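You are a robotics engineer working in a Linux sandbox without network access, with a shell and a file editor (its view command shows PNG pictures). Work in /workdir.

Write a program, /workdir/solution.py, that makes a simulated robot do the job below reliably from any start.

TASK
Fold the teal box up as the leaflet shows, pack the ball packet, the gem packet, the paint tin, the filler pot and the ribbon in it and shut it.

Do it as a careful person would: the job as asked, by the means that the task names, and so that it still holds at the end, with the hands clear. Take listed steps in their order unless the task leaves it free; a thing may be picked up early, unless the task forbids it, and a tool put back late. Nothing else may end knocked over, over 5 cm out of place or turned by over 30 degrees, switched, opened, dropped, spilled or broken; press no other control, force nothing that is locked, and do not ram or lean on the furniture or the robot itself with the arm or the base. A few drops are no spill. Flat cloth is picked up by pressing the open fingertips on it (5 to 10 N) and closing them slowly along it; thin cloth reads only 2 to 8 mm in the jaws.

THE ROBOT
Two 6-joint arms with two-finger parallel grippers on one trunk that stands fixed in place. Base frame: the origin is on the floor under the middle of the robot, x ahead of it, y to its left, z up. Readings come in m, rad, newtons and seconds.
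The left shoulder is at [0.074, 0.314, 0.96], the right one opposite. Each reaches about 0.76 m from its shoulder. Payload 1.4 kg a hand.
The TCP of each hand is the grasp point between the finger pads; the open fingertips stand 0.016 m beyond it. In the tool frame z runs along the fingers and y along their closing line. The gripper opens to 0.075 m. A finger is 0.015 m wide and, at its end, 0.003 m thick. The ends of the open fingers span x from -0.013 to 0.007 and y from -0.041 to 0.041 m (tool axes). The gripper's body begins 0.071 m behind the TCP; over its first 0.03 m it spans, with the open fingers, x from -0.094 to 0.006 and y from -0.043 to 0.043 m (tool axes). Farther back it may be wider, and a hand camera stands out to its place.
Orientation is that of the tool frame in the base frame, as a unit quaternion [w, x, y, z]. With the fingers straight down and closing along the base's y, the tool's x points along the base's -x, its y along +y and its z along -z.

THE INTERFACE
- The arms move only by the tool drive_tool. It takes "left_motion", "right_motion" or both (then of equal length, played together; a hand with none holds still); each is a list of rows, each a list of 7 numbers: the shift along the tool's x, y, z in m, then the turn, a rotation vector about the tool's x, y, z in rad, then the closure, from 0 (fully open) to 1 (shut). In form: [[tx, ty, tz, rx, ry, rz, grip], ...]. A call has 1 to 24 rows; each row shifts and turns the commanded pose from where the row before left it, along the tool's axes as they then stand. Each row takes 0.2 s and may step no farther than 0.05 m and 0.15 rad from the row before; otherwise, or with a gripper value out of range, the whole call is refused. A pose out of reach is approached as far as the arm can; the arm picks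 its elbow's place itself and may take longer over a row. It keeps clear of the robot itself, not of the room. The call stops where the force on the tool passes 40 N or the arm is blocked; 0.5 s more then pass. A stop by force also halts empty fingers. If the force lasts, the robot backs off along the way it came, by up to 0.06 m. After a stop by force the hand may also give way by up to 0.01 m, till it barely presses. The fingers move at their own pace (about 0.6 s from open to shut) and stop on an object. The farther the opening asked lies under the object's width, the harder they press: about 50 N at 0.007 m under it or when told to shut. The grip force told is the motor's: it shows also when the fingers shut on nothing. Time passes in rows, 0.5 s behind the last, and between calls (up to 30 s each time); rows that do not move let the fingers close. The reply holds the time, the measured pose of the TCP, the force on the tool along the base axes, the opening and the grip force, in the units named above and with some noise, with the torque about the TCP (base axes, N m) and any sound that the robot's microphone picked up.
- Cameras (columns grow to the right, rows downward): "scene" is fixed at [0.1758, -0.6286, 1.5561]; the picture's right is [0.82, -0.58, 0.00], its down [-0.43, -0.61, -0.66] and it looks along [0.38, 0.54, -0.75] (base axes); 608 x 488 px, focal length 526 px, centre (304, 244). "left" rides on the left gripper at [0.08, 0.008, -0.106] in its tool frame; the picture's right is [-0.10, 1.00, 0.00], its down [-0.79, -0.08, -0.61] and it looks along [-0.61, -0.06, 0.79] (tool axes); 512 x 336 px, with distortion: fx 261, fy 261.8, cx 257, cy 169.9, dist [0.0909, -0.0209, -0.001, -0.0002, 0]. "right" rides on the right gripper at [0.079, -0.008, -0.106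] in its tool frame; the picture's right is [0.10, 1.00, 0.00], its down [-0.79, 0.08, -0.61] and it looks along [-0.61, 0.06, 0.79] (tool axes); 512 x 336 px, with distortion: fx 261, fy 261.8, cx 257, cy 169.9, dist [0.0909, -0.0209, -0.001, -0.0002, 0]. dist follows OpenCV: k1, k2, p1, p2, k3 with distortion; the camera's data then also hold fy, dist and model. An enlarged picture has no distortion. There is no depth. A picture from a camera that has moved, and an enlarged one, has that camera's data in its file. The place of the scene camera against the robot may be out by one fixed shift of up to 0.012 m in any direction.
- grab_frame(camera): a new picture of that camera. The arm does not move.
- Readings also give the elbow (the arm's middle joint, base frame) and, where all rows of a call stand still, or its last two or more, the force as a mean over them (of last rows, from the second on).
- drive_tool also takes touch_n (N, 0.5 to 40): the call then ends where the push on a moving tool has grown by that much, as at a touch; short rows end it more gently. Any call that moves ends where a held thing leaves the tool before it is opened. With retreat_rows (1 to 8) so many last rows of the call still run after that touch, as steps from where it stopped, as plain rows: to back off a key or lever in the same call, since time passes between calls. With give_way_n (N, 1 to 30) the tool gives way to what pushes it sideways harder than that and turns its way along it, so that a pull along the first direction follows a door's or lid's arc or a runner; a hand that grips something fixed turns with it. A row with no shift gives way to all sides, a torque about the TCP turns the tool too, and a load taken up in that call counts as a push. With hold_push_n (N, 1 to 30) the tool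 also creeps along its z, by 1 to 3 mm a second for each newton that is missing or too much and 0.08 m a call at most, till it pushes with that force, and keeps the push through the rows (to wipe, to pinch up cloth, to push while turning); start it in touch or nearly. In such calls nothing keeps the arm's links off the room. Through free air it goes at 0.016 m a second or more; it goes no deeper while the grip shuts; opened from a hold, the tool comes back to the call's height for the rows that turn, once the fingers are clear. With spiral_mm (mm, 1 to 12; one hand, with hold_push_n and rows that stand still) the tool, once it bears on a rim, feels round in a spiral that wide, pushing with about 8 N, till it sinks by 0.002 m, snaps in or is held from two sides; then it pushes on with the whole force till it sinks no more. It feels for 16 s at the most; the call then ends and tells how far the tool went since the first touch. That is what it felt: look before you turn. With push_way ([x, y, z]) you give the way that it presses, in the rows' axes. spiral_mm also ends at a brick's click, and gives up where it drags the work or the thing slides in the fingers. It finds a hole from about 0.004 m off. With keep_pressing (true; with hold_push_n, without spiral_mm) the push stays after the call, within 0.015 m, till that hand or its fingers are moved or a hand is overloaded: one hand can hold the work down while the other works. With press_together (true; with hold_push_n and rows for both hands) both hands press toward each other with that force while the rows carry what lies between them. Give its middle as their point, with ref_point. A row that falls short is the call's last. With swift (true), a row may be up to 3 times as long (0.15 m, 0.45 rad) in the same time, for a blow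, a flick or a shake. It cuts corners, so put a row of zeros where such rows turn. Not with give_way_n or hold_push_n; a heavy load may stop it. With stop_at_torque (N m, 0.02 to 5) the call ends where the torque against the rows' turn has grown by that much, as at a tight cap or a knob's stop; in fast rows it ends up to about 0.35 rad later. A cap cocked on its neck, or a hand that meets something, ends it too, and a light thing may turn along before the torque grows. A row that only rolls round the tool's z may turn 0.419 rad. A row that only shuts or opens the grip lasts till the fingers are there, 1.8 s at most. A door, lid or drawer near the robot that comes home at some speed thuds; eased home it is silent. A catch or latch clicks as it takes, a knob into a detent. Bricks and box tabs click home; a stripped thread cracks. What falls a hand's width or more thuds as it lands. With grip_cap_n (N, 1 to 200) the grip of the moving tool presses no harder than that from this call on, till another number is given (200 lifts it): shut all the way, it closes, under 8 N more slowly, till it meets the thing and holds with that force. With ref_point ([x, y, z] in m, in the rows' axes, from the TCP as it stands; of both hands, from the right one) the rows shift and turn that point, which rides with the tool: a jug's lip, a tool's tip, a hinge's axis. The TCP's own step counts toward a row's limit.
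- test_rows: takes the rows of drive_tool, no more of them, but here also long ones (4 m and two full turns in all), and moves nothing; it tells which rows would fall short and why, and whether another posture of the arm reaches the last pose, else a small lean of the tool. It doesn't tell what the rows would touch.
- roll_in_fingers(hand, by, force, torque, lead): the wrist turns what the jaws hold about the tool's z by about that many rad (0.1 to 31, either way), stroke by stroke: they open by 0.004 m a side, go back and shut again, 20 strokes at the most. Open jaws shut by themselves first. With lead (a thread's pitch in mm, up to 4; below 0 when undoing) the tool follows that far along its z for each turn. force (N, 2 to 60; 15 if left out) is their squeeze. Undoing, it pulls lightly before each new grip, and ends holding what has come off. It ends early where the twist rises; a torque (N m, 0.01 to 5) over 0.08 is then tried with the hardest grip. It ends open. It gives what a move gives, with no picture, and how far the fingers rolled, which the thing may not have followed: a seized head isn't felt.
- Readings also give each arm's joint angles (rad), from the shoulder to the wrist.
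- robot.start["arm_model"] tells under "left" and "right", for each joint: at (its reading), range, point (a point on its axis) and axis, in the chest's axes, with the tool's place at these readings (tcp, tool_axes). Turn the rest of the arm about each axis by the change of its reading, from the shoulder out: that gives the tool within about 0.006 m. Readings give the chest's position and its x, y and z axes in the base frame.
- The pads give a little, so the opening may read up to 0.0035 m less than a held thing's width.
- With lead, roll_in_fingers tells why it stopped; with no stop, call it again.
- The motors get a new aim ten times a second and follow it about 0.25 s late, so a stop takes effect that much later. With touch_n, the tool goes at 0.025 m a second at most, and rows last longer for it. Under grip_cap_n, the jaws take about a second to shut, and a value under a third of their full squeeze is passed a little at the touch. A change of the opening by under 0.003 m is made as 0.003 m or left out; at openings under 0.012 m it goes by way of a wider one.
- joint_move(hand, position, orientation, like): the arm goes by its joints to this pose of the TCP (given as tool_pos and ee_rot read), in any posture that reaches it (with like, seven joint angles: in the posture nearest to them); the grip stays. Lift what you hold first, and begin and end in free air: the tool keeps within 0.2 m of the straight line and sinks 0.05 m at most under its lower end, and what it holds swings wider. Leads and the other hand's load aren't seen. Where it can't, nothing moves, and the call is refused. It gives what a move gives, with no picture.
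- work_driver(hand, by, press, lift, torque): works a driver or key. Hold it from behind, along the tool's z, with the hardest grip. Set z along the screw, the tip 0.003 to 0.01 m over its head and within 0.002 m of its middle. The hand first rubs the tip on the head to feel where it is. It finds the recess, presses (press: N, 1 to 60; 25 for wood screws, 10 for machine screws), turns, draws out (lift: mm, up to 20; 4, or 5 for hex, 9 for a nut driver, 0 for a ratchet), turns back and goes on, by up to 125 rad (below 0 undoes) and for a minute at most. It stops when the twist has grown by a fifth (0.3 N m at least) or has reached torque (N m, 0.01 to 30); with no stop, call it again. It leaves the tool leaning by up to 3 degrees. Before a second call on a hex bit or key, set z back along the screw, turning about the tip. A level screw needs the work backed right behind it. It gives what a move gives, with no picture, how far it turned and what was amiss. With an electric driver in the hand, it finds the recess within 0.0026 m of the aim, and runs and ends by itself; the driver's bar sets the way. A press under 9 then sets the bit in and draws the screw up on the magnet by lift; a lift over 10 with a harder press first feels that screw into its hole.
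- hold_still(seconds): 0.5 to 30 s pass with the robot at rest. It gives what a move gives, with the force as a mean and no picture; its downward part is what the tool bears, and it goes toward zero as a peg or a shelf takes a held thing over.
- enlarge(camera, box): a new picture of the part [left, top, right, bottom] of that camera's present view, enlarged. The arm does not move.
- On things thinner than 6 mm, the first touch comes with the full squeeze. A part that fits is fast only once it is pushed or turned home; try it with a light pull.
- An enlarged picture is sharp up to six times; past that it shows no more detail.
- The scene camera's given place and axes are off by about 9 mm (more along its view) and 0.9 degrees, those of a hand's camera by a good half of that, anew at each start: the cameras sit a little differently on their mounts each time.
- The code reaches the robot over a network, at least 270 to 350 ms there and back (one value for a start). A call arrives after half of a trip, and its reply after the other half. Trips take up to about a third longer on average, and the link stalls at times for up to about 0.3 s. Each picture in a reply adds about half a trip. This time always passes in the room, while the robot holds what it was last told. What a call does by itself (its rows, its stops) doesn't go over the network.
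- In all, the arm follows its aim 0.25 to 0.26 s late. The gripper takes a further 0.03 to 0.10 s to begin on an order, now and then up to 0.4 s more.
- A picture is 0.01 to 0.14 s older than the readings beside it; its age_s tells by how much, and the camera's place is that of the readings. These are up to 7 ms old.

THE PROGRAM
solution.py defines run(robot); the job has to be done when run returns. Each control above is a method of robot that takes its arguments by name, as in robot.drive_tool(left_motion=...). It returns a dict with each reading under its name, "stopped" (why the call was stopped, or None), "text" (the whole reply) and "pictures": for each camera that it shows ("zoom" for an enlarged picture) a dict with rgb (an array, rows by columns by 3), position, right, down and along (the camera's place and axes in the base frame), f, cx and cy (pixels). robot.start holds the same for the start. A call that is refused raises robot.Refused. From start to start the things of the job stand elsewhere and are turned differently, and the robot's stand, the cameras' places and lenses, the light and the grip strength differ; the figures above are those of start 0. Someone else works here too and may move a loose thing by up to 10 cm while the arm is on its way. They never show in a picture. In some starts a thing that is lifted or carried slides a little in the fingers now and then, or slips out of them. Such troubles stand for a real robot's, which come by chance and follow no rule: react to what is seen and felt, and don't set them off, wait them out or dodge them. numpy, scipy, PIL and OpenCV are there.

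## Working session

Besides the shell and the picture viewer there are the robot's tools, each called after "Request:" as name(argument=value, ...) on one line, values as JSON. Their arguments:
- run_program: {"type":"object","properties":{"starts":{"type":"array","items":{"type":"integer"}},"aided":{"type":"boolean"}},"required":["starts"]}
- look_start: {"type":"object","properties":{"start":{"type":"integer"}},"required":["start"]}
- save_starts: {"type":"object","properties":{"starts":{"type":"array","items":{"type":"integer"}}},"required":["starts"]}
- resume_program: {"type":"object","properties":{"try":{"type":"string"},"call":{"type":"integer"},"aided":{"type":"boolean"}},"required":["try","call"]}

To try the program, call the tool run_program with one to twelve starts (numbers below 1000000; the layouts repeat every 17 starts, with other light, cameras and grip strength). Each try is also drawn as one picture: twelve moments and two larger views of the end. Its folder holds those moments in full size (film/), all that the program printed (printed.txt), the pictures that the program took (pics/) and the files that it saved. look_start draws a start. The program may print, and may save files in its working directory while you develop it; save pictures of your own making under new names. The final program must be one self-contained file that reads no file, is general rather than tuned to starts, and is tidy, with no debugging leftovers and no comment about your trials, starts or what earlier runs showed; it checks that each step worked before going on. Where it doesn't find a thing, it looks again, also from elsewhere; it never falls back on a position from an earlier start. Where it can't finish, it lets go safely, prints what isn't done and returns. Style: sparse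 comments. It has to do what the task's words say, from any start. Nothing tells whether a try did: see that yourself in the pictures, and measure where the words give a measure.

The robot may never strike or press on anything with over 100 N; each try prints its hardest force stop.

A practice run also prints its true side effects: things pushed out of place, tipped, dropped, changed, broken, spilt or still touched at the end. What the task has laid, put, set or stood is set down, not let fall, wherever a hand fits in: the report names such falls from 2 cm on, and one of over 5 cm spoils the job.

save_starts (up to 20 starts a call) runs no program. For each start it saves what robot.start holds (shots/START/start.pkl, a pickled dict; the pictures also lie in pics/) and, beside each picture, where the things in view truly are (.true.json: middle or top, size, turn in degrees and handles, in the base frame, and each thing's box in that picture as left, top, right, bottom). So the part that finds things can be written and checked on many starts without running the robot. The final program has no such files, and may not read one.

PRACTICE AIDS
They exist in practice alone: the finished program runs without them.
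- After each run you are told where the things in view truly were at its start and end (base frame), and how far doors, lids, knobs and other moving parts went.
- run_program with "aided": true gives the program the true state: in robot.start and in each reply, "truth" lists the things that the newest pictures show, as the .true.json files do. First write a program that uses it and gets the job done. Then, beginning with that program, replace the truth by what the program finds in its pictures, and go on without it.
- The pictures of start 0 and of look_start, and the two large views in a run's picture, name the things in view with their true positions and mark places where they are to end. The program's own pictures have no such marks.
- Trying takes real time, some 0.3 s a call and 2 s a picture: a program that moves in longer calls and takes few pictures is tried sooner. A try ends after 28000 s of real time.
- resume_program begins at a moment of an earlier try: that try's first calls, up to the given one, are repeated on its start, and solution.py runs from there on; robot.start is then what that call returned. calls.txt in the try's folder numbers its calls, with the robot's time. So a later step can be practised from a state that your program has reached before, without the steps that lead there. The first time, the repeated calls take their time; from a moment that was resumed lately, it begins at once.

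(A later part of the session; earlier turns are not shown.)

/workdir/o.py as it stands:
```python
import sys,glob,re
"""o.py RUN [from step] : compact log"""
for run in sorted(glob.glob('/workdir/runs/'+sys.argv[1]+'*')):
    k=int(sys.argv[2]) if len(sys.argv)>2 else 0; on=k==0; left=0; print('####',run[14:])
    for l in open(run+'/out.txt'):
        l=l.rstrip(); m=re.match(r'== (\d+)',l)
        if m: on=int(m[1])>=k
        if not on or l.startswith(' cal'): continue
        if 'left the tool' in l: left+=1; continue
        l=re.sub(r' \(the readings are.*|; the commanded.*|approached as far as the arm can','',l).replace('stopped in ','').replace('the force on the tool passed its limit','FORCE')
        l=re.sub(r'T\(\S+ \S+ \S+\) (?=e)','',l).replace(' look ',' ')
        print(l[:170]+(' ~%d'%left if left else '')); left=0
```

Request:
run_program(starts=[0,1,2,7,9,11,14,15], aided=true)

```text
start 0: the program ran to its end; ended at 1793 s after 784 calls; force stops 1, the hardest at 40 N; side effects: none; picture: runs/069_start0/film.png
truly, at the start (base frame, m): teal box middle [0.507, -0.121, 0.741], turned 179.0 degrees; ball packet middle [0.526, 0.318, 0.758], turned 34.0 degrees; teal box inside top [0.507, -0.123, 0.743], turned 179.0 degrees; gem packet middle [0.605, 0.275, 0.757], turned 34.0 degrees; paint tin middle [0.586, 0.161, 0.758], turned 34.0 degrees; filler pot middle [0.652, 0.206, 0.758], turned 34.0 degrees; ribbon middle [0.539, 0.23, 0.757], turned 34.0 degrees; teal box right side middle [0.399, -0.119, 0.741], turned to -0.0 degrees (shut 90.0, open 0.0); teal box right front ear middle [0.401, -0.007, 0.741], turned to -0.0 degrees (shut 90.0, open 0.0); teal box right back ear middle [0.397, -0.232, 0.741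], turned to 0.0 degrees (shut 90.0, open 0.0); teal box front wall middle [0.509, -0.008, 0.741], turned to -0.0 degrees (shut 90.0, open 0.0); teal box wall top middle [0.509, 0.022, 0.741], turned to -0.0 degrees (shut 90.0, open 0.0); teal box inner wall middle [0.51, 0.051, 0.741], turned to -0.0 degrees (shut 90.0, open 0.0); teal box back wall middle [0.505, -0.234, 0.741], turned to -0.0 degrees (shut 90.0, open 0.0); teal box right lid wing middle [0.406, -0.344, 0.741], turned to 0.0 degrees (shut 90.0, open 0.0); teal box left side middle [0.615, -0.123, 0.741], turned to -0.0 degrees (shut 90.0, open 0.0)
truly, at the end (base frame, m): teal box middle [0.428, -0.023, 0.741], turned -176.0 degrees; ball packet middle [0.526, 0.318, 0.758], turned 34.0 degrees; teal box inside top [0.428, -0.025, 0.743], turned -176.0 degrees; gem packet middle [0.605, 0.275, 0.757], turned 34.0 degrees; paint tin middle [0.586, 0.161, 0.758], turned 34.0 degrees; filler pot middle [0.652, 0.206, 0.758], turned 34.0 degrees; ribbon middle [0.539, 0.23, 0.757], turned 34.0 degrees; teal box lid flap middle [0.447, -0.333, 0.782], turned to 60.7 degrees (shut 90.0, open 0.0); teal box right lid wing middle [0.366, -0.25, 0.775], turned to 92.6 degrees (shut 90.0, open 0.0); teal box lid middle [0.441, -0.244, 0.754], turned to -1.0 degrees (shut 90.0, open 0.0); teal box left lid wing middle [0.518, -0.24, 0.775], turned to 90.8 degrees (shut 90.0, open 0.0); supplies board middle [0.565, 0.262, 0.758], turned 34.0 degrees; teal box right back ear middle [0.381, -0.111, 0.768], turned to 87.0 degrees (shut 90.0, open 0.0); teal box back wall middle [0.435, -0.136, 0.744], turned to 6.1 degrees (shut 90.0, open 0.0)
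truly, parts that move: teal box right side turns from 90 (shut) to 0 (open) degrees: -0 at the start, -0 to 134.4 on the way, 89.6 at the end; teal box right front ear turns from 90 (shut) to 0 (open) degrees: -0 at the start, -1.5 to 131.1 on the way, 89.6 at the end; teal box right back ear turns from 90 (shut) to 0 (open) degrees: 0 at the start, -0.5 to 148.6 on the way, 87 at the end; teal box front wall turns from 90 (shut) to 0 (open) degrees: -0 at the start, -2.7 to 90.6 on the way, 89.5 at the end; teal box wall top turns from 90 (shut) to 0 (open) degrees: -0 at the start, -0.1 to 101.8 on the way, 83 at the end; teal box inner wall turns from 90 (shut) to 0 (open) degrees: -0 at the start, -0.8 to 99.3 on the way, 96.1 at the end; teal box back wall turns from 90 (shut) to 0 (open) degrees: -0 at the start, -1.1 to 87.8 on the way, 6.1 at the end; teal box right lid wing turns from 90 (shut) to 0 (open) degrees: 0 at the start, 0 to 155.8 on the way, 92.6 at the end

start 1: the program ran to its end; ended at 1719 s after 790 calls; force stops 0; side effects: none; picture: runs/069_start1/film.png
truly, at the start (base frame, m): teal box middle [0.382, -0.198, 0.741], turned 170.0 degrees; ball packet middle [0.508, 0.204, 0.758], turned -39.0 degrees; teal box inside top [0.382, -0.2, 0.743], turned 170.0 degrees; gem packet middle [0.49, 0.117, 0.757], turned -39.0 degrees; paint tin middle [0.375, 0.102, 0.758], turned -39.0 degrees; filler pot middle [0.438, 0.052, 0.758], turned -39.0 degrees; ribbon middle [0.427, 0.167, 0.757], turned -39.0 degrees; teal box right side middle [0.276, -0.18, 0.741], turned to -0.0 degrees (shut 90.0, open 0.0); teal box front wall middle [0.401, -0.087, 0.741], turned to -0.0 degrees (shut 90.0, open 0.0); teal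 box right front ear middle [0.294, -0.069, 0.741], turned to -0.0 degrees (shut 90.0, open 0.0); teal box wall top middle [0.406, -0.057, 0.741], turned to -0.0 degrees (shut 90.0, open 0.0); supplies board middle [0.466, 0.151, 0.758], turned -39.0 degrees; teal box inner wall middle [0.411, -0.028, 0.741], turned to -0.0 degrees (shut 90.0, open 0.0); teal box left side middle [0.489, -0.216, 0.741], turned to -0.0 degrees (shut 90.0, open 0.0); teal box back wall middle [0.363, -0.31, 0.741], turned to -0.0 degrees (shut 90.0, open 0.0); teal box left front ear middle [0.507, -0.105, 0.741], turned to -0.0 degrees (shut 90.0, open 0.0)
truly, at the end (base frame, m): teal box middle [0.386, -0.143, 0.741], turned -177.0 degrees; ball packet middle [0.508, 0.204, 0.758], turned -39.0 degrees; teal box inside top [0.386, -0.144, 0.743], turned -177.0 degrees; gem packet middle [0.49, 0.117, 0.757], turned -39.0 degrees; paint tin middle [0.375, 0.102, 0.758], turned -39.0 degrees; filler pot middle [0.438, 0.052, 0.758], turned -39.0 degrees; ribbon middle [0.427, 0.167, 0.757], turned -39.0 degrees; teal box lid flap middle [0.403, -0.453, 0.782], turned to 60.8 degrees (shut 90.0, open 0.0); teal box right lid wing middle [0.322, -0.369, 0.775], turned to 93.1 degrees (shut 90.0, open 0.0); teal box lid middle [0.398, -0.363, 0.754], turned to -1.3 degrees (shut 90.0, open 0.0); teal box left lid wing middle [0.475, -0.36, 0.775], turned to 90.2 degrees (shut 90.0, open 0.0); teal box right back ear middle [0.338, -0.23, 0.768], turned to 86.6 degrees (shut 90.0, open 0.0); teal box back wall middle [0.392, -0.256, 0.744], turned to 6.3 degrees (shut 90.0, open 0.0); teal box left back ear middle [0.443, -0.225, 0.769], turned to 86.4 degrees (shut 90.0, open 0.0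); teal box right side middle [0.304, -0.147, 0.768], turned to 89.6 degrees (shut 90.0, open 0.0); supplies board middle [0.466, 0.151, 0.758], turned -39.0 degrees
truly, parts that move: teal box right side turns from 90 (shut) to 0 (open) degrees: -0 at the start, -0 to 138.1 on the way, 89.6 at the end; teal box front wall turns from 90 (shut) to 0 (open) degrees: -0 at the start, -3.7 to 91.2 on the way, 89.5 at the end; teal box right front ear turns from 90 (shut) to 0 (open) degrees: -0 at the start, -7.2 to 131.2 on the way, 89.6 at the end; teal box wall top turns from 90 (shut) to 0 (open) degrees: -0 at the start, -0.1 to 102.7 on the way, 82.3 at the end; teal box inner wall turns from 90 (shut) to 0 (open) degrees: -0 at the start, -0 to 109.4 on the way, 96.8 at the end; teal box left side turns from 90 (shut) to 0 (open) degrees: -0 at the start, -0 to 135.8 on the way, 88.9 at the end; teal box back wall turns from 90 (shut) to 0 (open) degrees: -0 at the start, -0.1 to 86.5 on the way, 6.3 at the end; teal box left front ear turns from 90 (shut) to 0 (open) degrees: -0 at the start, -1.8 to 131.2 on the way, 89.6 at the end

start 2: the program ran to its end; ended at 1144 s after 417 calls; force stops 0; side effects: kit box inner is still touched; picture: runs/069_start2/film.png
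truly, at the start (base frame, m): teal box middle [0.464, -0.191, 0.741], turned 162.0 degrees; ball packet middle [0.401, 0.279, 0.758], turned 47.0 degrees; teal box inside top [0.464, -0.192, 0.743], turned 162.0 degrees; gem packet middle [0.487, 0.253, 0.757], turned 47.0 degrees; paint tin middle [0.493, 0.138, 0.758], turned 47.0 degrees; filler pot middle [0.548, 0.197, 0.758], turned 47.0 degrees; ribbon middle [0.432, 0.195, 0.757], turned 47.0 degrees; teal box right front ear middle [0.397, -0.05, 0.741], turned to -0.0 degrees (shut 90.0, open 0.0); teal box right side middle [0.361, -0.157, 0.741], turned to -0.0 degrees (shut 90.0, open 0.0); supplies board middle [0.451, 0.232, 0.758], turned 47.0 degrees; teal box right back ear middle [0.326, -0.264, 0.741], turned to 0.0 degrees (shut 90.0, open 0.0); teal box front wall middle [0.499, -0.083, 0.741], turned to -0.0 degrees (shut 90.0, open 0.0); teal box wall top middle [0.509, -0.055, 0.741], turned to -0.0 degrees (shut 90.0, open 0.0); teal box inner wall middle [0.518, -0.027, 0.741], turned to -0.0 degrees (shut 90.0, open 0.0); teal box back wall middle [0.429, -0.299, 0.741], turned to -0.0 degrees (shut 90.0, open 0.0); teal box right lid wing middle [0.301, -0.374, 0.741], turned to 0.0 degrees (shut 90.0, open 0.0)
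truly, at the end (base frame, m): teal box middle [0.197, -0.222, 0.084], turned 49.0 degrees; ball packet middle [0.401, 0.279, 0.758], turned 47.0 degrees; paint tin middle [0.493, 0.138, 0.758], turned 47.0 degrees; filler pot middle [0.548, 0.197, 0.758], turned 47.0 degrees; supplies board middle [0.451, 0.232, 0.758], turned 47.0 degrees
truly, parts that move: teal box right front ear turns from 90 (shut) to 0 (open) degrees: -0 at the start, -1.4 to 157.1 on the way, 92.9 at the end; teal box right side turns from 90 (shut) to 0 (open) degrees: -0 at the start, -0 to 123.3 on the way, 58.1 at the end; teal box right back ear turns from 90 (shut) to 0 (open) degrees: 0 at the start, -4.1 to 148.1 on the way, 87.2 at the end; teal box front wall turns from 90 (shut) to 0 (open) degrees: -0 at the start, -5.6 to 121.4 on the way, 67.5 at the end; teal box wall top turns from 90 (shut) to 0 (open) degrees: -0 at the start, -0.1 to 23 on the way, 8.6 at the end; teal box inner wall turns from 90 (shut) to 0 (open) degrees: -0 at the start, -2.2 to 10.1 on the way, 1 at the end; teal box back wall turns from 90 (shut) to 0 (open) degrees: -0 at the start, -2.4 to 9.2 on the way, -2.4 at the end; teal box right lid wing turns from 90 (shut) to 0 (open) degrees: 0 at the start, 0 to 0.1 on the way, 0.1 at the end

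start 7: the program ran to its end; ended at 1755 s after 808 calls; force stops 0; side effects: none; picture: runs/069_start7/film.png
truly, at the start (base frame, m): teal box middle [0.4, -0.177, 0.741], turned 173.0 degrees; ball packet middle [0.422, 0.274, 0.758], turned 70.0 degrees; teal box inside top [0.4, -0.179, 0.743], turned 173.0 degrees; gem packet middle [0.511, 0.283, 0.757], turned 70.0 degrees; paint tin middle [0.561, 0.179, 0.758], turned 70.0 degrees; filler pot middle [0.589, 0.254, 0.758], turned 70.0 degrees; ribbon middle [0.483, 0.208, 0.757], turned 70.0 degrees; teal box right front ear middle [0.306, -0.053, 0.741], turned to -0.0 degrees (shut 90.0, open 0.0); teal box right side middle [0.292, -0.165, 0.741], turned to -0.0 degrees (shut 90.0, open 0.0); teal box front wall middle [0.413, -0.065, 0.741], turned to -0.0 degrees (shut 90.0, open 0.0); teal box wall top middle [0.417, -0.035, 0.741], turned to -0.0 degrees (shut 90.0, open 0.0); teal box inner wall middle [0.42, -0.006, 0.741], turned to -0.0 degrees (shut 90.0, open 0.0); supplies board middle [0.486, 0.25, 0.758], turned 70.0 degrees; teal box right back ear middle [0.279, -0.276, 0.741], turned to 0.0 degrees (shut 90.0, open 0.0); teal box back wall middle [0.386, -0.29, 0.741], turned to -0.0 degrees (shut 90.0, open 0.0); teal box left front ear middle [0.52, -0.078, 0.741], turned to -0.0 degrees (shut 90.0, open 0.0)
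truly, at the end (base frame, m): teal box middle [0.39, -0.026, 0.741], turned -179.0 degrees; ball packet middle [0.422, 0.274, 0.758], turned 70.0 degrees; teal box inside top [0.39, -0.028, 0.743], turned -179.0 degrees; gem packet middle [0.511, 0.283, 0.757], turned 70.0 degrees; paint tin middle [0.561, 0.179, 0.758], turned 70.0 degrees; filler pot middle [0.589, 0.254, 0.758], turned 70.0 degrees; ribbon middle [0.483, 0.208, 0.757], turned 70.0 degrees; teal box lid flap middle [0.396, -0.337, 0.782], turned to 61.1 degrees (shut 90.0, open 0.0); teal box right lid wing middle [0.319, -0.25, 0.775], turned to 94.2 degrees (shut 90.0, open 0.0); teal box lid middle [0.394, -0.247, 0.754], turned to -1.1 degrees (shut 90.0, open 0.0); teal box left lid wing middle [0.471, -0.247, 0.775], turned to 89.8 degrees (shut 90.0, open 0.0); supplies board middle [0.486, 0.25, 0.758], turned 70.0 degrees; teal box back wall middle [0.392, -0.139, 0.744], turned to 6.1 degrees (shut 90.0, open 0.0); teal box right back ear middle [0.339, -0.112, 0.768], turned to 86.5 degrees (shut 90.0, open 0.0); teal box left back ear middle [0.444, -0.11, 0.769], turned to 86.5 degrees (shut 90.0, open 0.0)
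truly, parts that move: teal box right front ear turns from 90 (shut) to 0 (open) degrees: -0 at the start, -2.4 to 131.6 on the way, 89.6 at the end; teal box right side turns from 90 (shut) to 0 (open) degrees: -0 at the start, -0 to 135.6 on the way, 89.5 at the end; teal box front wall turns from 90 (shut) to 0 (open) degrees: -0 at the start, -2.4 to 90.5 on the way, 89.6 at the end; teal box wall top turns from 90 (shut) to 0 (open) degrees: -0 at the start, -0.1 to 89.4 on the way, 79.9 at the end; teal box inner wall turns from 90 (shut) to 0 (open) degrees: -0 at the start, -0 to 100.5 on the way, 99.2 at the end; teal box right back ear turns from 90 (shut) to 0 (open) degrees: 0 at the start, -2.4 to 147.2 on the way, 86.5 at the end; teal box back wall turns from 90 (shut) to 0 (open) degrees: -0 at the start, -0.9 to 87.7 on the way, 6.1 at the end; teal box left front ear turns from 90 (shut) to 0 (open) degrees: -0 at the start, -0.6 to 130.4 on the way, 89.6 at the end

start 9: the program ran to its end; ended at 1758 s after 799 calls; force stops 0; side effects: none; picture: runs/069_start9/film.png
truly, at the start (base frame, m): teal box middle [0.48, -0.189, 0.741], turned 168.0 degrees; ball packet middle [0.686, 0.229, 0.758], turned -77.0 degrees; teal box inside top [0.48, -0.191, 0.743], turned 168.0 degrees; gem packet middle [0.617, 0.171, 0.757], turned -77.0 degrees; paint tin middle [0.518, 0.23, 0.758], turned -77.0 degrees; filler pot middle [0.537, 0.152, 0.758], turned -77.0 degrees; ribbon middle [0.599, 0.249, 0.757], turned -77.0 degrees; teal box right side middle [0.374, -0.167, 0.741], turned to -0.0 degrees (shut 90.0, open 0.0); teal box right front ear middle [0.397, -0.057, 0.741], turned to -0.0 degrees (shut 90.0,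 open 0.0); teal box right back ear middle [0.351, -0.278, 0.741], turned to 0.0 degrees (shut 90.0, open 0.0); teal box front wall middle [0.503, -0.078, 0.741], turned to -0.0 degrees (shut 90.0, open 0.0); teal box wall top middle [0.509, -0.049, 0.741], turned to -0.0 degrees (shut 90.0, open 0.0); teal box inner wall middle [0.515, -0.02, 0.741], turned to -0.0 degrees (shut 90.0, open 0.0); teal box back wall middle [0.457, -0.3, 0.741], turned to -0.0 degrees (shut 90.0, open 0.0); teal box right lid wing middle [0.339, -0.39, 0.741], turned to 0.0 degrees (shut 90.0, open 0.0); teal box left side middle [0.586, -0.211, 0.741], turned to -0.0 degrees (shut 90.0, open 0.0)
truly, at the end (base frame, m): teal box middle [0.399, -0.024, 0.741], turned -175.0 degrees; ball packet middle [0.686, 0.229, 0.758], turned -77.0 degrees; teal box inside top [0.399, -0.026, 0.743], turned -175.0 degrees; gem packet middle [0.617, 0.171, 0.757], turned -77.0 degrees; paint tin middle [0.518, 0.23, 0.758], turned -77.0 degrees; ribbon middle [0.599, 0.249, 0.757], turned -77.0 degrees; teal box lid flap middle [0.428, -0.334, 0.781], turned to 59.0 degrees (shut 90.0, open 0.0); teal box right lid wing middle [0.344, -0.252, 0.775], turned to 93.3 degrees (shut 90.0, open 0.0); teal box lid middle [0.419, -0.244, 0.754], turned to -1.2 degrees (shut 90.0, open 0.0); teal box left lid wing middle [0.496, -0.238, 0.775], turned to 91.8 degrees (shut 90.0, open 0.0); teal box right back ear middle [0.355, -0.113, 0.768], turned to 86.9 degrees (shut 90.0, open 0.0); teal box back wall middle [0.41, -0.137, 0.744], turned to 6.2 degrees (shut 90.0, open 0.0)
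truly, parts that move: teal box right side turns from 90 (shut) to 0 (open) degrees: -0 at the start, -0 to 134.2 on the way, 89.3 at the end; teal box right front ear turns from 90 (shut) to 0 (open) degrees: -0 at the start, -1.3 to 130.9 on the way, 89.6 at the end; teal box right back ear turns from 90 (shut) to 0 (open) degrees: 0 at the start, -0.1 to 148.7 on the way, 86.9 at the end; teal box front wall turns from 90 (shut) to 0 (open) degrees: -0 at the start, -3.1 to 95.5 on the way, 89.5 at the end; teal box wall top turns from 90 (shut) to 0 (open) degrees: -0 at the start, -0.1 to 95.8 on the way, 80.5 at the end; teal box inner wall turns from 90 (shut) to 0 (open) degrees: -0 at the start, -3.4 to 101 on the way, 98.6 at the end; teal box back wall turns from 90 (shut) to 0 (open) degrees: -0 at the start, -0.8 to 87.5 on the way, 6.2 at the end; teal box right lid wing turns from 90 (shut) to 0 (open) degrees: 0 at the start, 0 to 156.7 on the way, 93.3 at the end

start 11: the program ran to its end; ended at 1012 s after 447 calls; force stops 0; side effects: kit box flap is still touched; picture: runs/069_start11/film.png
truly, at the start (base frame, m): teal box middle [0.367, -0.236, 0.741], turned 157.0 degrees; ball packet middle [0.462, 0.123, 0.758], turned -128.0 degrees; teal box inside top [0.366, -0.237, 0.743], turned 157.0 degrees; gem packet middle [0.374, 0.14, 0.757], turned -128.0 degrees; paint tin middle [0.357, 0.254, 0.758], turned -128.0 degrees; filler pot middle [0.308, 0.19, 0.758], turned -128.0 degrees; ribbon middle [0.423, 0.203, 0.757], turned -128.0 degrees; teal box right front ear middle [0.31, -0.09, 0.741], turned to -0.0 degrees (shut 90.0, open 0.0); supplies board middle [0.408, 0.164, 0.758], turned -128.0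 degrees; teal box front wall middle [0.411, -0.131, 0.741], turned to -0.0 degrees (shut 90.0, open 0.0); teal box wall top middle [0.422, -0.103, 0.741], turned to -0.0 degrees (shut 90.0, open 0.0); teal box inner wall middle [0.433, -0.076, 0.741], turned to -0.0 degrees (shut 90.0, open 0.0); teal box right side middle [0.267, -0.194, 0.741], turned to -0.0 degrees (shut 90.0, open 0.0); teal box left front ear middle [0.51, -0.173, 0.741], turned to -0.0 degrees (shut 90.0, open 0.0); teal box right back ear middle [0.224, -0.298, 0.741], turned to 0.0 degrees (shut 90.0, open 0.0); teal box left side middle [0.467, -0.277, 0.741], turned to -0.0 degrees (shut 90.0, open 0.0)
truly, at the end (base frame, m): teal box middle [0.3, -0.26, 0.742], turned 70.0 degrees; ball packet middle [0.462, 0.123, 0.758], turned -128.0 degrees; teal box inside top [0.298, -0.26, 0.743], turned 70.0 degrees; gem packet middle [0.374, 0.14, 0.757], turned -128.0 degrees; paint tin middle [0.357, 0.254, 0.758], turned -128.0 degrees; filler pot middle [0.308, 0.19, 0.758], turned -128.0 degrees; ribbon middle [0.423, 0.203, 0.757], turned -128.0 degrees; teal box left side middle [0.272, -0.337, 0.769], turned to 89.7 degrees (shut 90.0, open 0.0); teal box left front ear middle [0.36, -0.338, 0.769], turned to 89.6 degrees (shut 90.0, open 0.0); teal box wall top middle [0.378, -0.289, 0.795], turned to 93.9 degrees (shut 90.0, open 0.0); teal box front wall middle [0.381, -0.29, 0.769], turned to 89.5 degrees (shut 90.0, open 0.0); teal box inner wall middle [0.375, -0.287, 0.769], turned to 85.3 degrees (shut 90.0, open 0.0); teal box left back ear middle [0.202, -0.281, 0.768], turned to 86.0 degrees (shut 90.0, open 0.0); teal box back wall middle [0.194, -0.222, 0.747], turned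 to 13.0 degrees (shut 90.0, open 0.0); teal box right side middle [0.327, -0.184, 0.769], turned to 90.3 degrees (shut 90.0, open 0.0); teal box right back ear middle [0.238, -0.183, 0.768], turned to 87.1 degrees (shut 90.0, open 0.0)
truly, parts that move: teal box right front ear turns from 90 (shut) to 0 (open) degrees: -0 at the start, -1.9 to 130.2 on the way, 89.6 at the end; teal box front wall turns from 90 (shut) to 0 (open) degrees: -0 at the start, -2.3 to 90.5 on the way, 89.5 at the end; teal box wall top turns from 90 (shut) to 0 (open) degrees: -0 at the start, -0.1 to 107 on the way, 93.9 at the end; teal box inner wall turns from 90 (shut) to 0 (open) degrees: -0 at the start, -0.3 to 99.5 on the way, 85.3 at the end; teal box right side turns from 90 (shut) to 0 (open) degrees: -0 at the start, -0 to 133.8 on the way, 90.3 at the end; teal box left front ear turns from 90 (shut) to 0 (open) degrees: -0 at the start, -4.3 to 131.4 on the way, 89.6 at the end; teal box right back ear turns from 90 (shut) to 0 (open) degrees: 0 at the start, -0.2 to 148.5 on the way, 87.1 at the end; teal box left side turns from 90 (shut) to 0 (open) degrees: -0 at the start, -0 to 137.6 on the way, 89.7 at the end

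start 14: the program ran to its end; ended at 2303 s after 1014 calls; force stops 1, the hardest at 40 N; side effects: none; picture: runs/069_start14/film.png
truly, at the start (base frame, m): teal box middle [0.4, -0.221, 0.741], turned 176.0 degrees; ball packet middle [0.499, 0.128, 0.758], turned -136.0 degrees; teal box inside top [0.4, -0.222, 0.743], turned 176.0 degrees; gem packet middle [0.415, 0.158, 0.757], turned -136.0 degrees; paint tin middle [0.415, 0.274, 0.758], turned -136.0 degrees; filler pot middle [0.357, 0.218, 0.758], turned -136.0 degrees; ribbon middle [0.473, 0.213, 0.757], turned -136.0 degrees; teal box right front ear middle [0.299, -0.102, 0.741], turned to -0.0 degrees (shut 90.0, open 0.0); teal box right side middle [0.292, -0.214, 0.741], turned to -0.0 degrees (shut 90.0, open 0.0); teal box wall top middle [0.409, -0.078, 0.741], turned to -0.0 degrees (shut 90.0, open 0.0); teal box front wall middle [0.407, -0.108, 0.741], turned to -0.0 degrees (shut 90.0, open 0.0); teal box inner wall middle [0.411, -0.048, 0.741], turned to -0.0 degrees (shut 90.0, open 0.0); supplies board middle [0.452, 0.177, 0.758], turned -136.0 degrees; teal box right back ear middle [0.285, -0.326, 0.741], turned to 0.0 degrees (shut 90.0, open 0.0); teal box left front ear middle [0.515, -0.115, 0.741], turned to -0.0 degrees (shut 90.0, open 0.0); teal box back wall middle [0.393, -0.334, 0.741], turned to -0.0 degrees (shut 90.0, open 0.0)
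truly, at the end (base frame, m): teal box middle [0.402, -0.116, 0.741], turned 179.0 degrees; ball packet middle [0.499, 0.128, 0.758], turned -136.0 degrees; teal box inside top [0.402, -0.118, 0.743], turned 179.0 degrees; gem packet middle [0.415, 0.158, 0.757], turned -136.0 degrees; paint tin middle [0.415, 0.274, 0.758], turned -136.0 degrees; filler pot middle [0.357, 0.218, 0.758], turned -136.0 degrees; ribbon middle [0.473, 0.213, 0.757], turned -136.0 degrees; teal box lid flap middle [0.399, -0.426, 0.781], turned to 62.5 degrees (shut 90.0, open 0.0); teal box right lid wing middle [0.324, -0.338, 0.775], turned to 92.4 degrees (shut 90.0, open 0.0); teal box lid middle [0.4, -0.337, 0.754], turned to -1.5 degrees (shut 90.0, open 0.0); teal box left lid wing middle [0.477, -0.339, 0.775], turned to 88.9 degrees (shut 90.0, open 0.0); teal box right back ear middle [0.349, -0.2, 0.768], turned to 87.7 degrees (shut 90.0, open 0.0); teal box back wall middle [0.401, -0.229, 0.744], turned to 6.3 degrees (shut 90.0, open 0.0); teal box left back ear middle [0.454, -0.202, 0.768], turned to 86.3 degrees (shut 90.0, open 0.0); supplies board middle [0.452, 0.177, 0.758], turned -136.0 degrees; teal box right side middle [0.321, -0.115, 0.768], turned to 90.9 degrees (shut 90.0, open 0.0)
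truly, parts that move: teal box right front ear turns from 90 (shut) to 0 (open) degrees: -0 at the start, -2.2 to 131.2 on the way, 89.6 at the end; teal box right side turns from 90 (shut) to 0 (open) degrees: -0 at the start, -0 to 135.1 on the way, 90.9 at the end; teal box wall top turns from 90 (shut) to 0 (open) degrees: -0 at the start, -0.1 to 102.9 on the way, 91.9 at the end; teal box front wall turns from 90 (shut) to 0 (open) degrees: -0 at the start, -3.2 to 90.6 on the way, 89.5 at the end; teal box inner wall turns from 90 (shut) to 0 (open) degrees: -0 at the start, -1.2 to 99.4 on the way, 87.4 at the end; teal box right back ear turns from 90 (shut) to 0 (open) degrees: 0 at the start, -1.5 to 148.4 on the way, 87.7 at the end; teal box left front ear turns from 90 (shut) to 0 (open) degrees: -0 at the start, -0 to 131.5 on the way, 89.6 at the end; teal box back wall turns from 90 (shut) to 0 (open) degrees: -0 at the start, -0.8 to 86.6 on the way, 6.3 at the end

start 15: the program ran to its end; ended at 1837 s after 838 calls; force stops 0; side effects: none; picture: runs/069_start15/film.png
truly, at the start (base frame, m): teal box middle [0.363, -0.133, 0.741], turned -164.0 degrees; ball packet middle [0.441, 0.253, 0.758], turned 125.0 degrees; teal box inside top [0.364, -0.134, 0.743], turned -164.0 degrees; gem packet middle [0.483, 0.331, 0.757], turned 125.0 degrees; paint tin middle [0.597, 0.313, 0.758], turned 125.0 degrees; filler pot middle [0.551, 0.379, 0.758], turned 125.0 degrees; ribbon middle [0.529, 0.266, 0.757], turned 125.0 degrees; teal box wall top middle [0.324, 0.005, 0.741], turned to -0.0 degrees (shut 90.0, open 0.0); teal box front wall middle [0.332, -0.024, 0.741], turned to -0.0 degrees (shut 90.0, open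 0.0); teal box right front ear middle [0.228, -0.054, 0.741], turned to -0.0 degrees (shut 90.0, open 0.0); teal box inner wall middle [0.316, 0.033, 0.741], turned to -0.0 degrees (shut 90.0, open 0.0); teal box right side middle [0.259, -0.163, 0.741], turned to -0.0 degrees (shut 90.0, open 0.0); teal box left front ear middle [0.436, 0.005, 0.741], turned to -0.0 degrees (shut 90.0, open 0.0); teal box left side middle [0.467, -0.103, 0.741], turned to -0.0 degrees (shut 90.0, open 0.0); teal box right back ear middle [0.29, -0.271, 0.741], turned to 0.0 degrees (shut 90.0, open 0.0); teal box back wall middle [0.394, -0.242, 0.741], turned to -0.0 degrees (shut 90.0, open 0.0)
truly, at the end (base frame, m): teal box middle [0.413, -0.038, 0.741], turned 180.0 degrees; ball packet middle [0.441, 0.253, 0.758], turned 125.0 degrees; teal box inside top [0.413, -0.04, 0.743], turned 180.0 degrees; gem packet middle [0.483, 0.331, 0.757], turned 125.0 degrees; paint tin middle [0.597, 0.313, 0.758], turned 125.0 degrees; filler pot middle [0.551, 0.379, 0.758], turned 125.0 degrees; ribbon middle [0.529, 0.266, 0.757], turned 125.0 degrees; teal box lid flap middle [0.413, -0.348, 0.782], turned to 62.5 degrees (shut 90.0, open 0.0); teal box right lid wing middle [0.337, -0.26, 0.776], turned to 92.5 degrees (shut 90.0, open 0.0); teal box lid middle [0.413, -0.259, 0.755], turned to -1.1 degrees (shut 90.0, open 0.0); teal box left lid wing middle [0.49, -0.26, 0.776], turned to 90.2 degrees (shut 90.0, open 0.0); supplies board middle [0.496, 0.292, 0.758], turned 125.0 degrees; teal box right back ear middle [0.36, -0.123, 0.768], turned to 86.4 degrees (shut 90.0, open 0.0); teal box back wall middle [0.413, -0.151, 0.744], turned to 6.3 degrees (shut 90.0, open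 0.0); teal box left back ear middle [0.465, -0.123, 0.769], turned to 86.8 degrees (shut 90.0, open 0.0)
truly, parts that move: teal box wall top turns from 90 (shut) to 0 (open) degrees: -0 at the start, -0.1 to 94.9 on the way, 78.5 at the end; teal box front wall turns from 90 (shut) to 0 (open) degrees: -0 at the start, -2.8 to 91 on the way, 89.6 at the end; teal box right front ear turns from 90 (shut) to 0 (open) degrees: -0 at the start, -1.3 to 131.1 on the way, 89.6 at the end; teal box inner wall turns from 90 (shut) to 0 (open) degrees: -0 at the start, -0 to 109 on the way, 100.6 at the end; teal box right side turns from 90 (shut) to 0 (open) degrees: -0 at the start, -0 to 134.5 on the way, 89.4 at the end; teal box left front ear turns from 90 (shut) to 0 (open) degrees: -0 at the start, -0.1 to 130.5 on the way, 89.6 at the end; teal box left side turns from 90 (shut) to 0 (open) degrees: -0 at the start, -0 to 131.8 on the way, 88.7 at the end; teal box right back ear turns from 90 (shut) to 0 (open) degrees: 0 at the start, -1.6 to 147.1 on the way, 86.4 at the end
```

```bash
cd /workdir; python3 o.py 069_start7 8 | tail -60
```

```text
#### 069_start7
== 8 the wings and the flap #374 t=812
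 #403 r n170 0.87 UNSHOWN e(1 -9 -1.0 z-0.5) back 1/? fw -3/9
 #405 r n160 0.94 UNSHOWN e(1 -10 -1.1 z0.5) back -2/? fw 9/?
 #407 r n202 0.82 UNSHOWN e(1 -8 -0.9 z-0.5) back 1/? fw 3/?
 #409 r n165 0.87 e(-1 -10 -1.1 z1.4) back 0/? fw 7/?
 #428 r n121 0.83 e(3 -13 -0.9 z0.6) fw 25/25
 #449 r n110 0.89 e(3 -12 -1.3 z0.8) fw 79/80 ~1
 #468 r n102 0.95 e(3 -12 -0.4 z0.3) fw 89/90
 #489 r n119 0.91 UNSHOWN e(4 -9 -0.8 z-0.1) nw 6/15
 #491 r n116 0.87 UNSHOWN e(4 -12 -1.2 z-0.6) nw 14/15
 #493 r n189 0.77 e(3 -12 -1.1 z0.1) nw 16/15
 #516 r n99 0.93 e(4 -9 -0.5 z0.1) nw 70/70 ~1
 #535 r n96 0.95 e(4 -12 -0.7 z-0.4) nw 94/94
 #558 r n140 0.97 e(2 -11 -0.7 z-0.6) flap 17/19
 #579 r n129 0.93 e(3 -12 -0.9 z-0.8) flap 65/64 ~1
 #591 r n126 0.88 UNSHOWN e(-0 -9 -0.4 z0.9) back 4/? lid 1/? flap 61/62
 #593 r n276 0.88 e(1 -9 -0.3 z0.0) back 5/? lid 1/-1 flap 61/?
 #605 r n134 0.91 UNSHOWN e(1 -9 -0.7 z0.5) back 4/? lid 2/? flap 60/63
 #607 r n290 0.90 e(1 -10 -0.5 z0.4) back 5/? lid 1/-1 flap 62/?
 #619 r n124 0.84 UNSHOWN e(0 -8 -1.0 z0.4) back 2/? lid 3/? flap 59/62
 #621 r n291 0.90 e(1 -11 -1.1 z0.6) back 5/? lid 0/-1 flap 61/?
Trouble with the wings and the flap: the lid doesn't stay off the table
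 #648 r n126 0.85 UNSHOWN e(1 -7 -0.5 z0.2) back 2/? lid 4/? flap 59/63
 #650 r n289 0.90 e(1 -10 -0.3 z0.4) back 4/? lid 1/-1 flap 62/?
 #662 r n128 0.85 UNSHOWN e(0 -8 -1.2 z0.4) back 2/? lid 4/? flap 59/63
 #664 r n284 0.89 e(1 -10 -1.1 z0.5) back 5/? lid 1/-1 flap 61/?
 #676 r n131 0.86 UNSHOWN e(1 -8 -1.0 z0.1) back 2/? lid 4/? flap 57/62
 #678 r n282 0.89 e(2 -10 -0.8 z0.4) back 5/? lid 1/-1 flap 60/?
Trouble with the wings and the flap: the lid doesn't stay off the table
 #718 r n131 0.82 UNSHOWN e(2 -8 -0.6 z-0.4) back 0/? lid 6/? flap 55/61
 #720 r n283 0.88 e(1 -10 -0.4 z0.7) back 5/? lid 1/-1 flap 59/?
 #732 r n136 0.91 UNSHOWN e(-1 -9 -0.6 z1.2) back 3/? lid 2/? flap 61/62
 #734 r n286 0.90 e(1 -10 -0.5 z0.7) back 5/? lid 1/-1 flap 62/?
 #746 r n135 0.91 UNSHOWN e(-1 -9 -0.4 z1.2) back 3/? lid 3/? flap 60/62
 #748 r n287 0.89 e(1 -10 -0.4 z0.3) back 5/? lid 1/-1 flap 60/?
Trouble with the wings and the flap: the lid doesn't stay off the table
 #774 r n131 0.85 UNSHOWN e(1 -8 -1.3 z-0.0) back 1/? lid 4/? flap 56/61
 #776 r n281 0.89 e(1 -10 -1.1 z0.6) back 4/? lid 1/-1 flap 58/?
 #788 r n137 0.92 UNSHOWN e(0 -10 -1.1 z1.3) back 3/? lid 3/? flap 59/62
 #790 r n285 0.89 e(1 -10 -0.9 z0.7) back 5/? lid 1/-1 flap 61/?
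 #802 r n125 0.84 UNSHOWN e(2 -9 -0.8 z0.4) back 2/? lid 5/? flap 57/61
 #804 r n285 0.89 e(2 -10 -0.7 z0.7) back 5/? lid -0/-1 flap 60/?
Trouble with the wings and the flap: the lid doesn't stay off the table
GAVE UP
== end #808 t=1755 T(0.390 -0.026 1) back 6 flap 61 nbe 86 nw 94 fbe 86 fw 90
```

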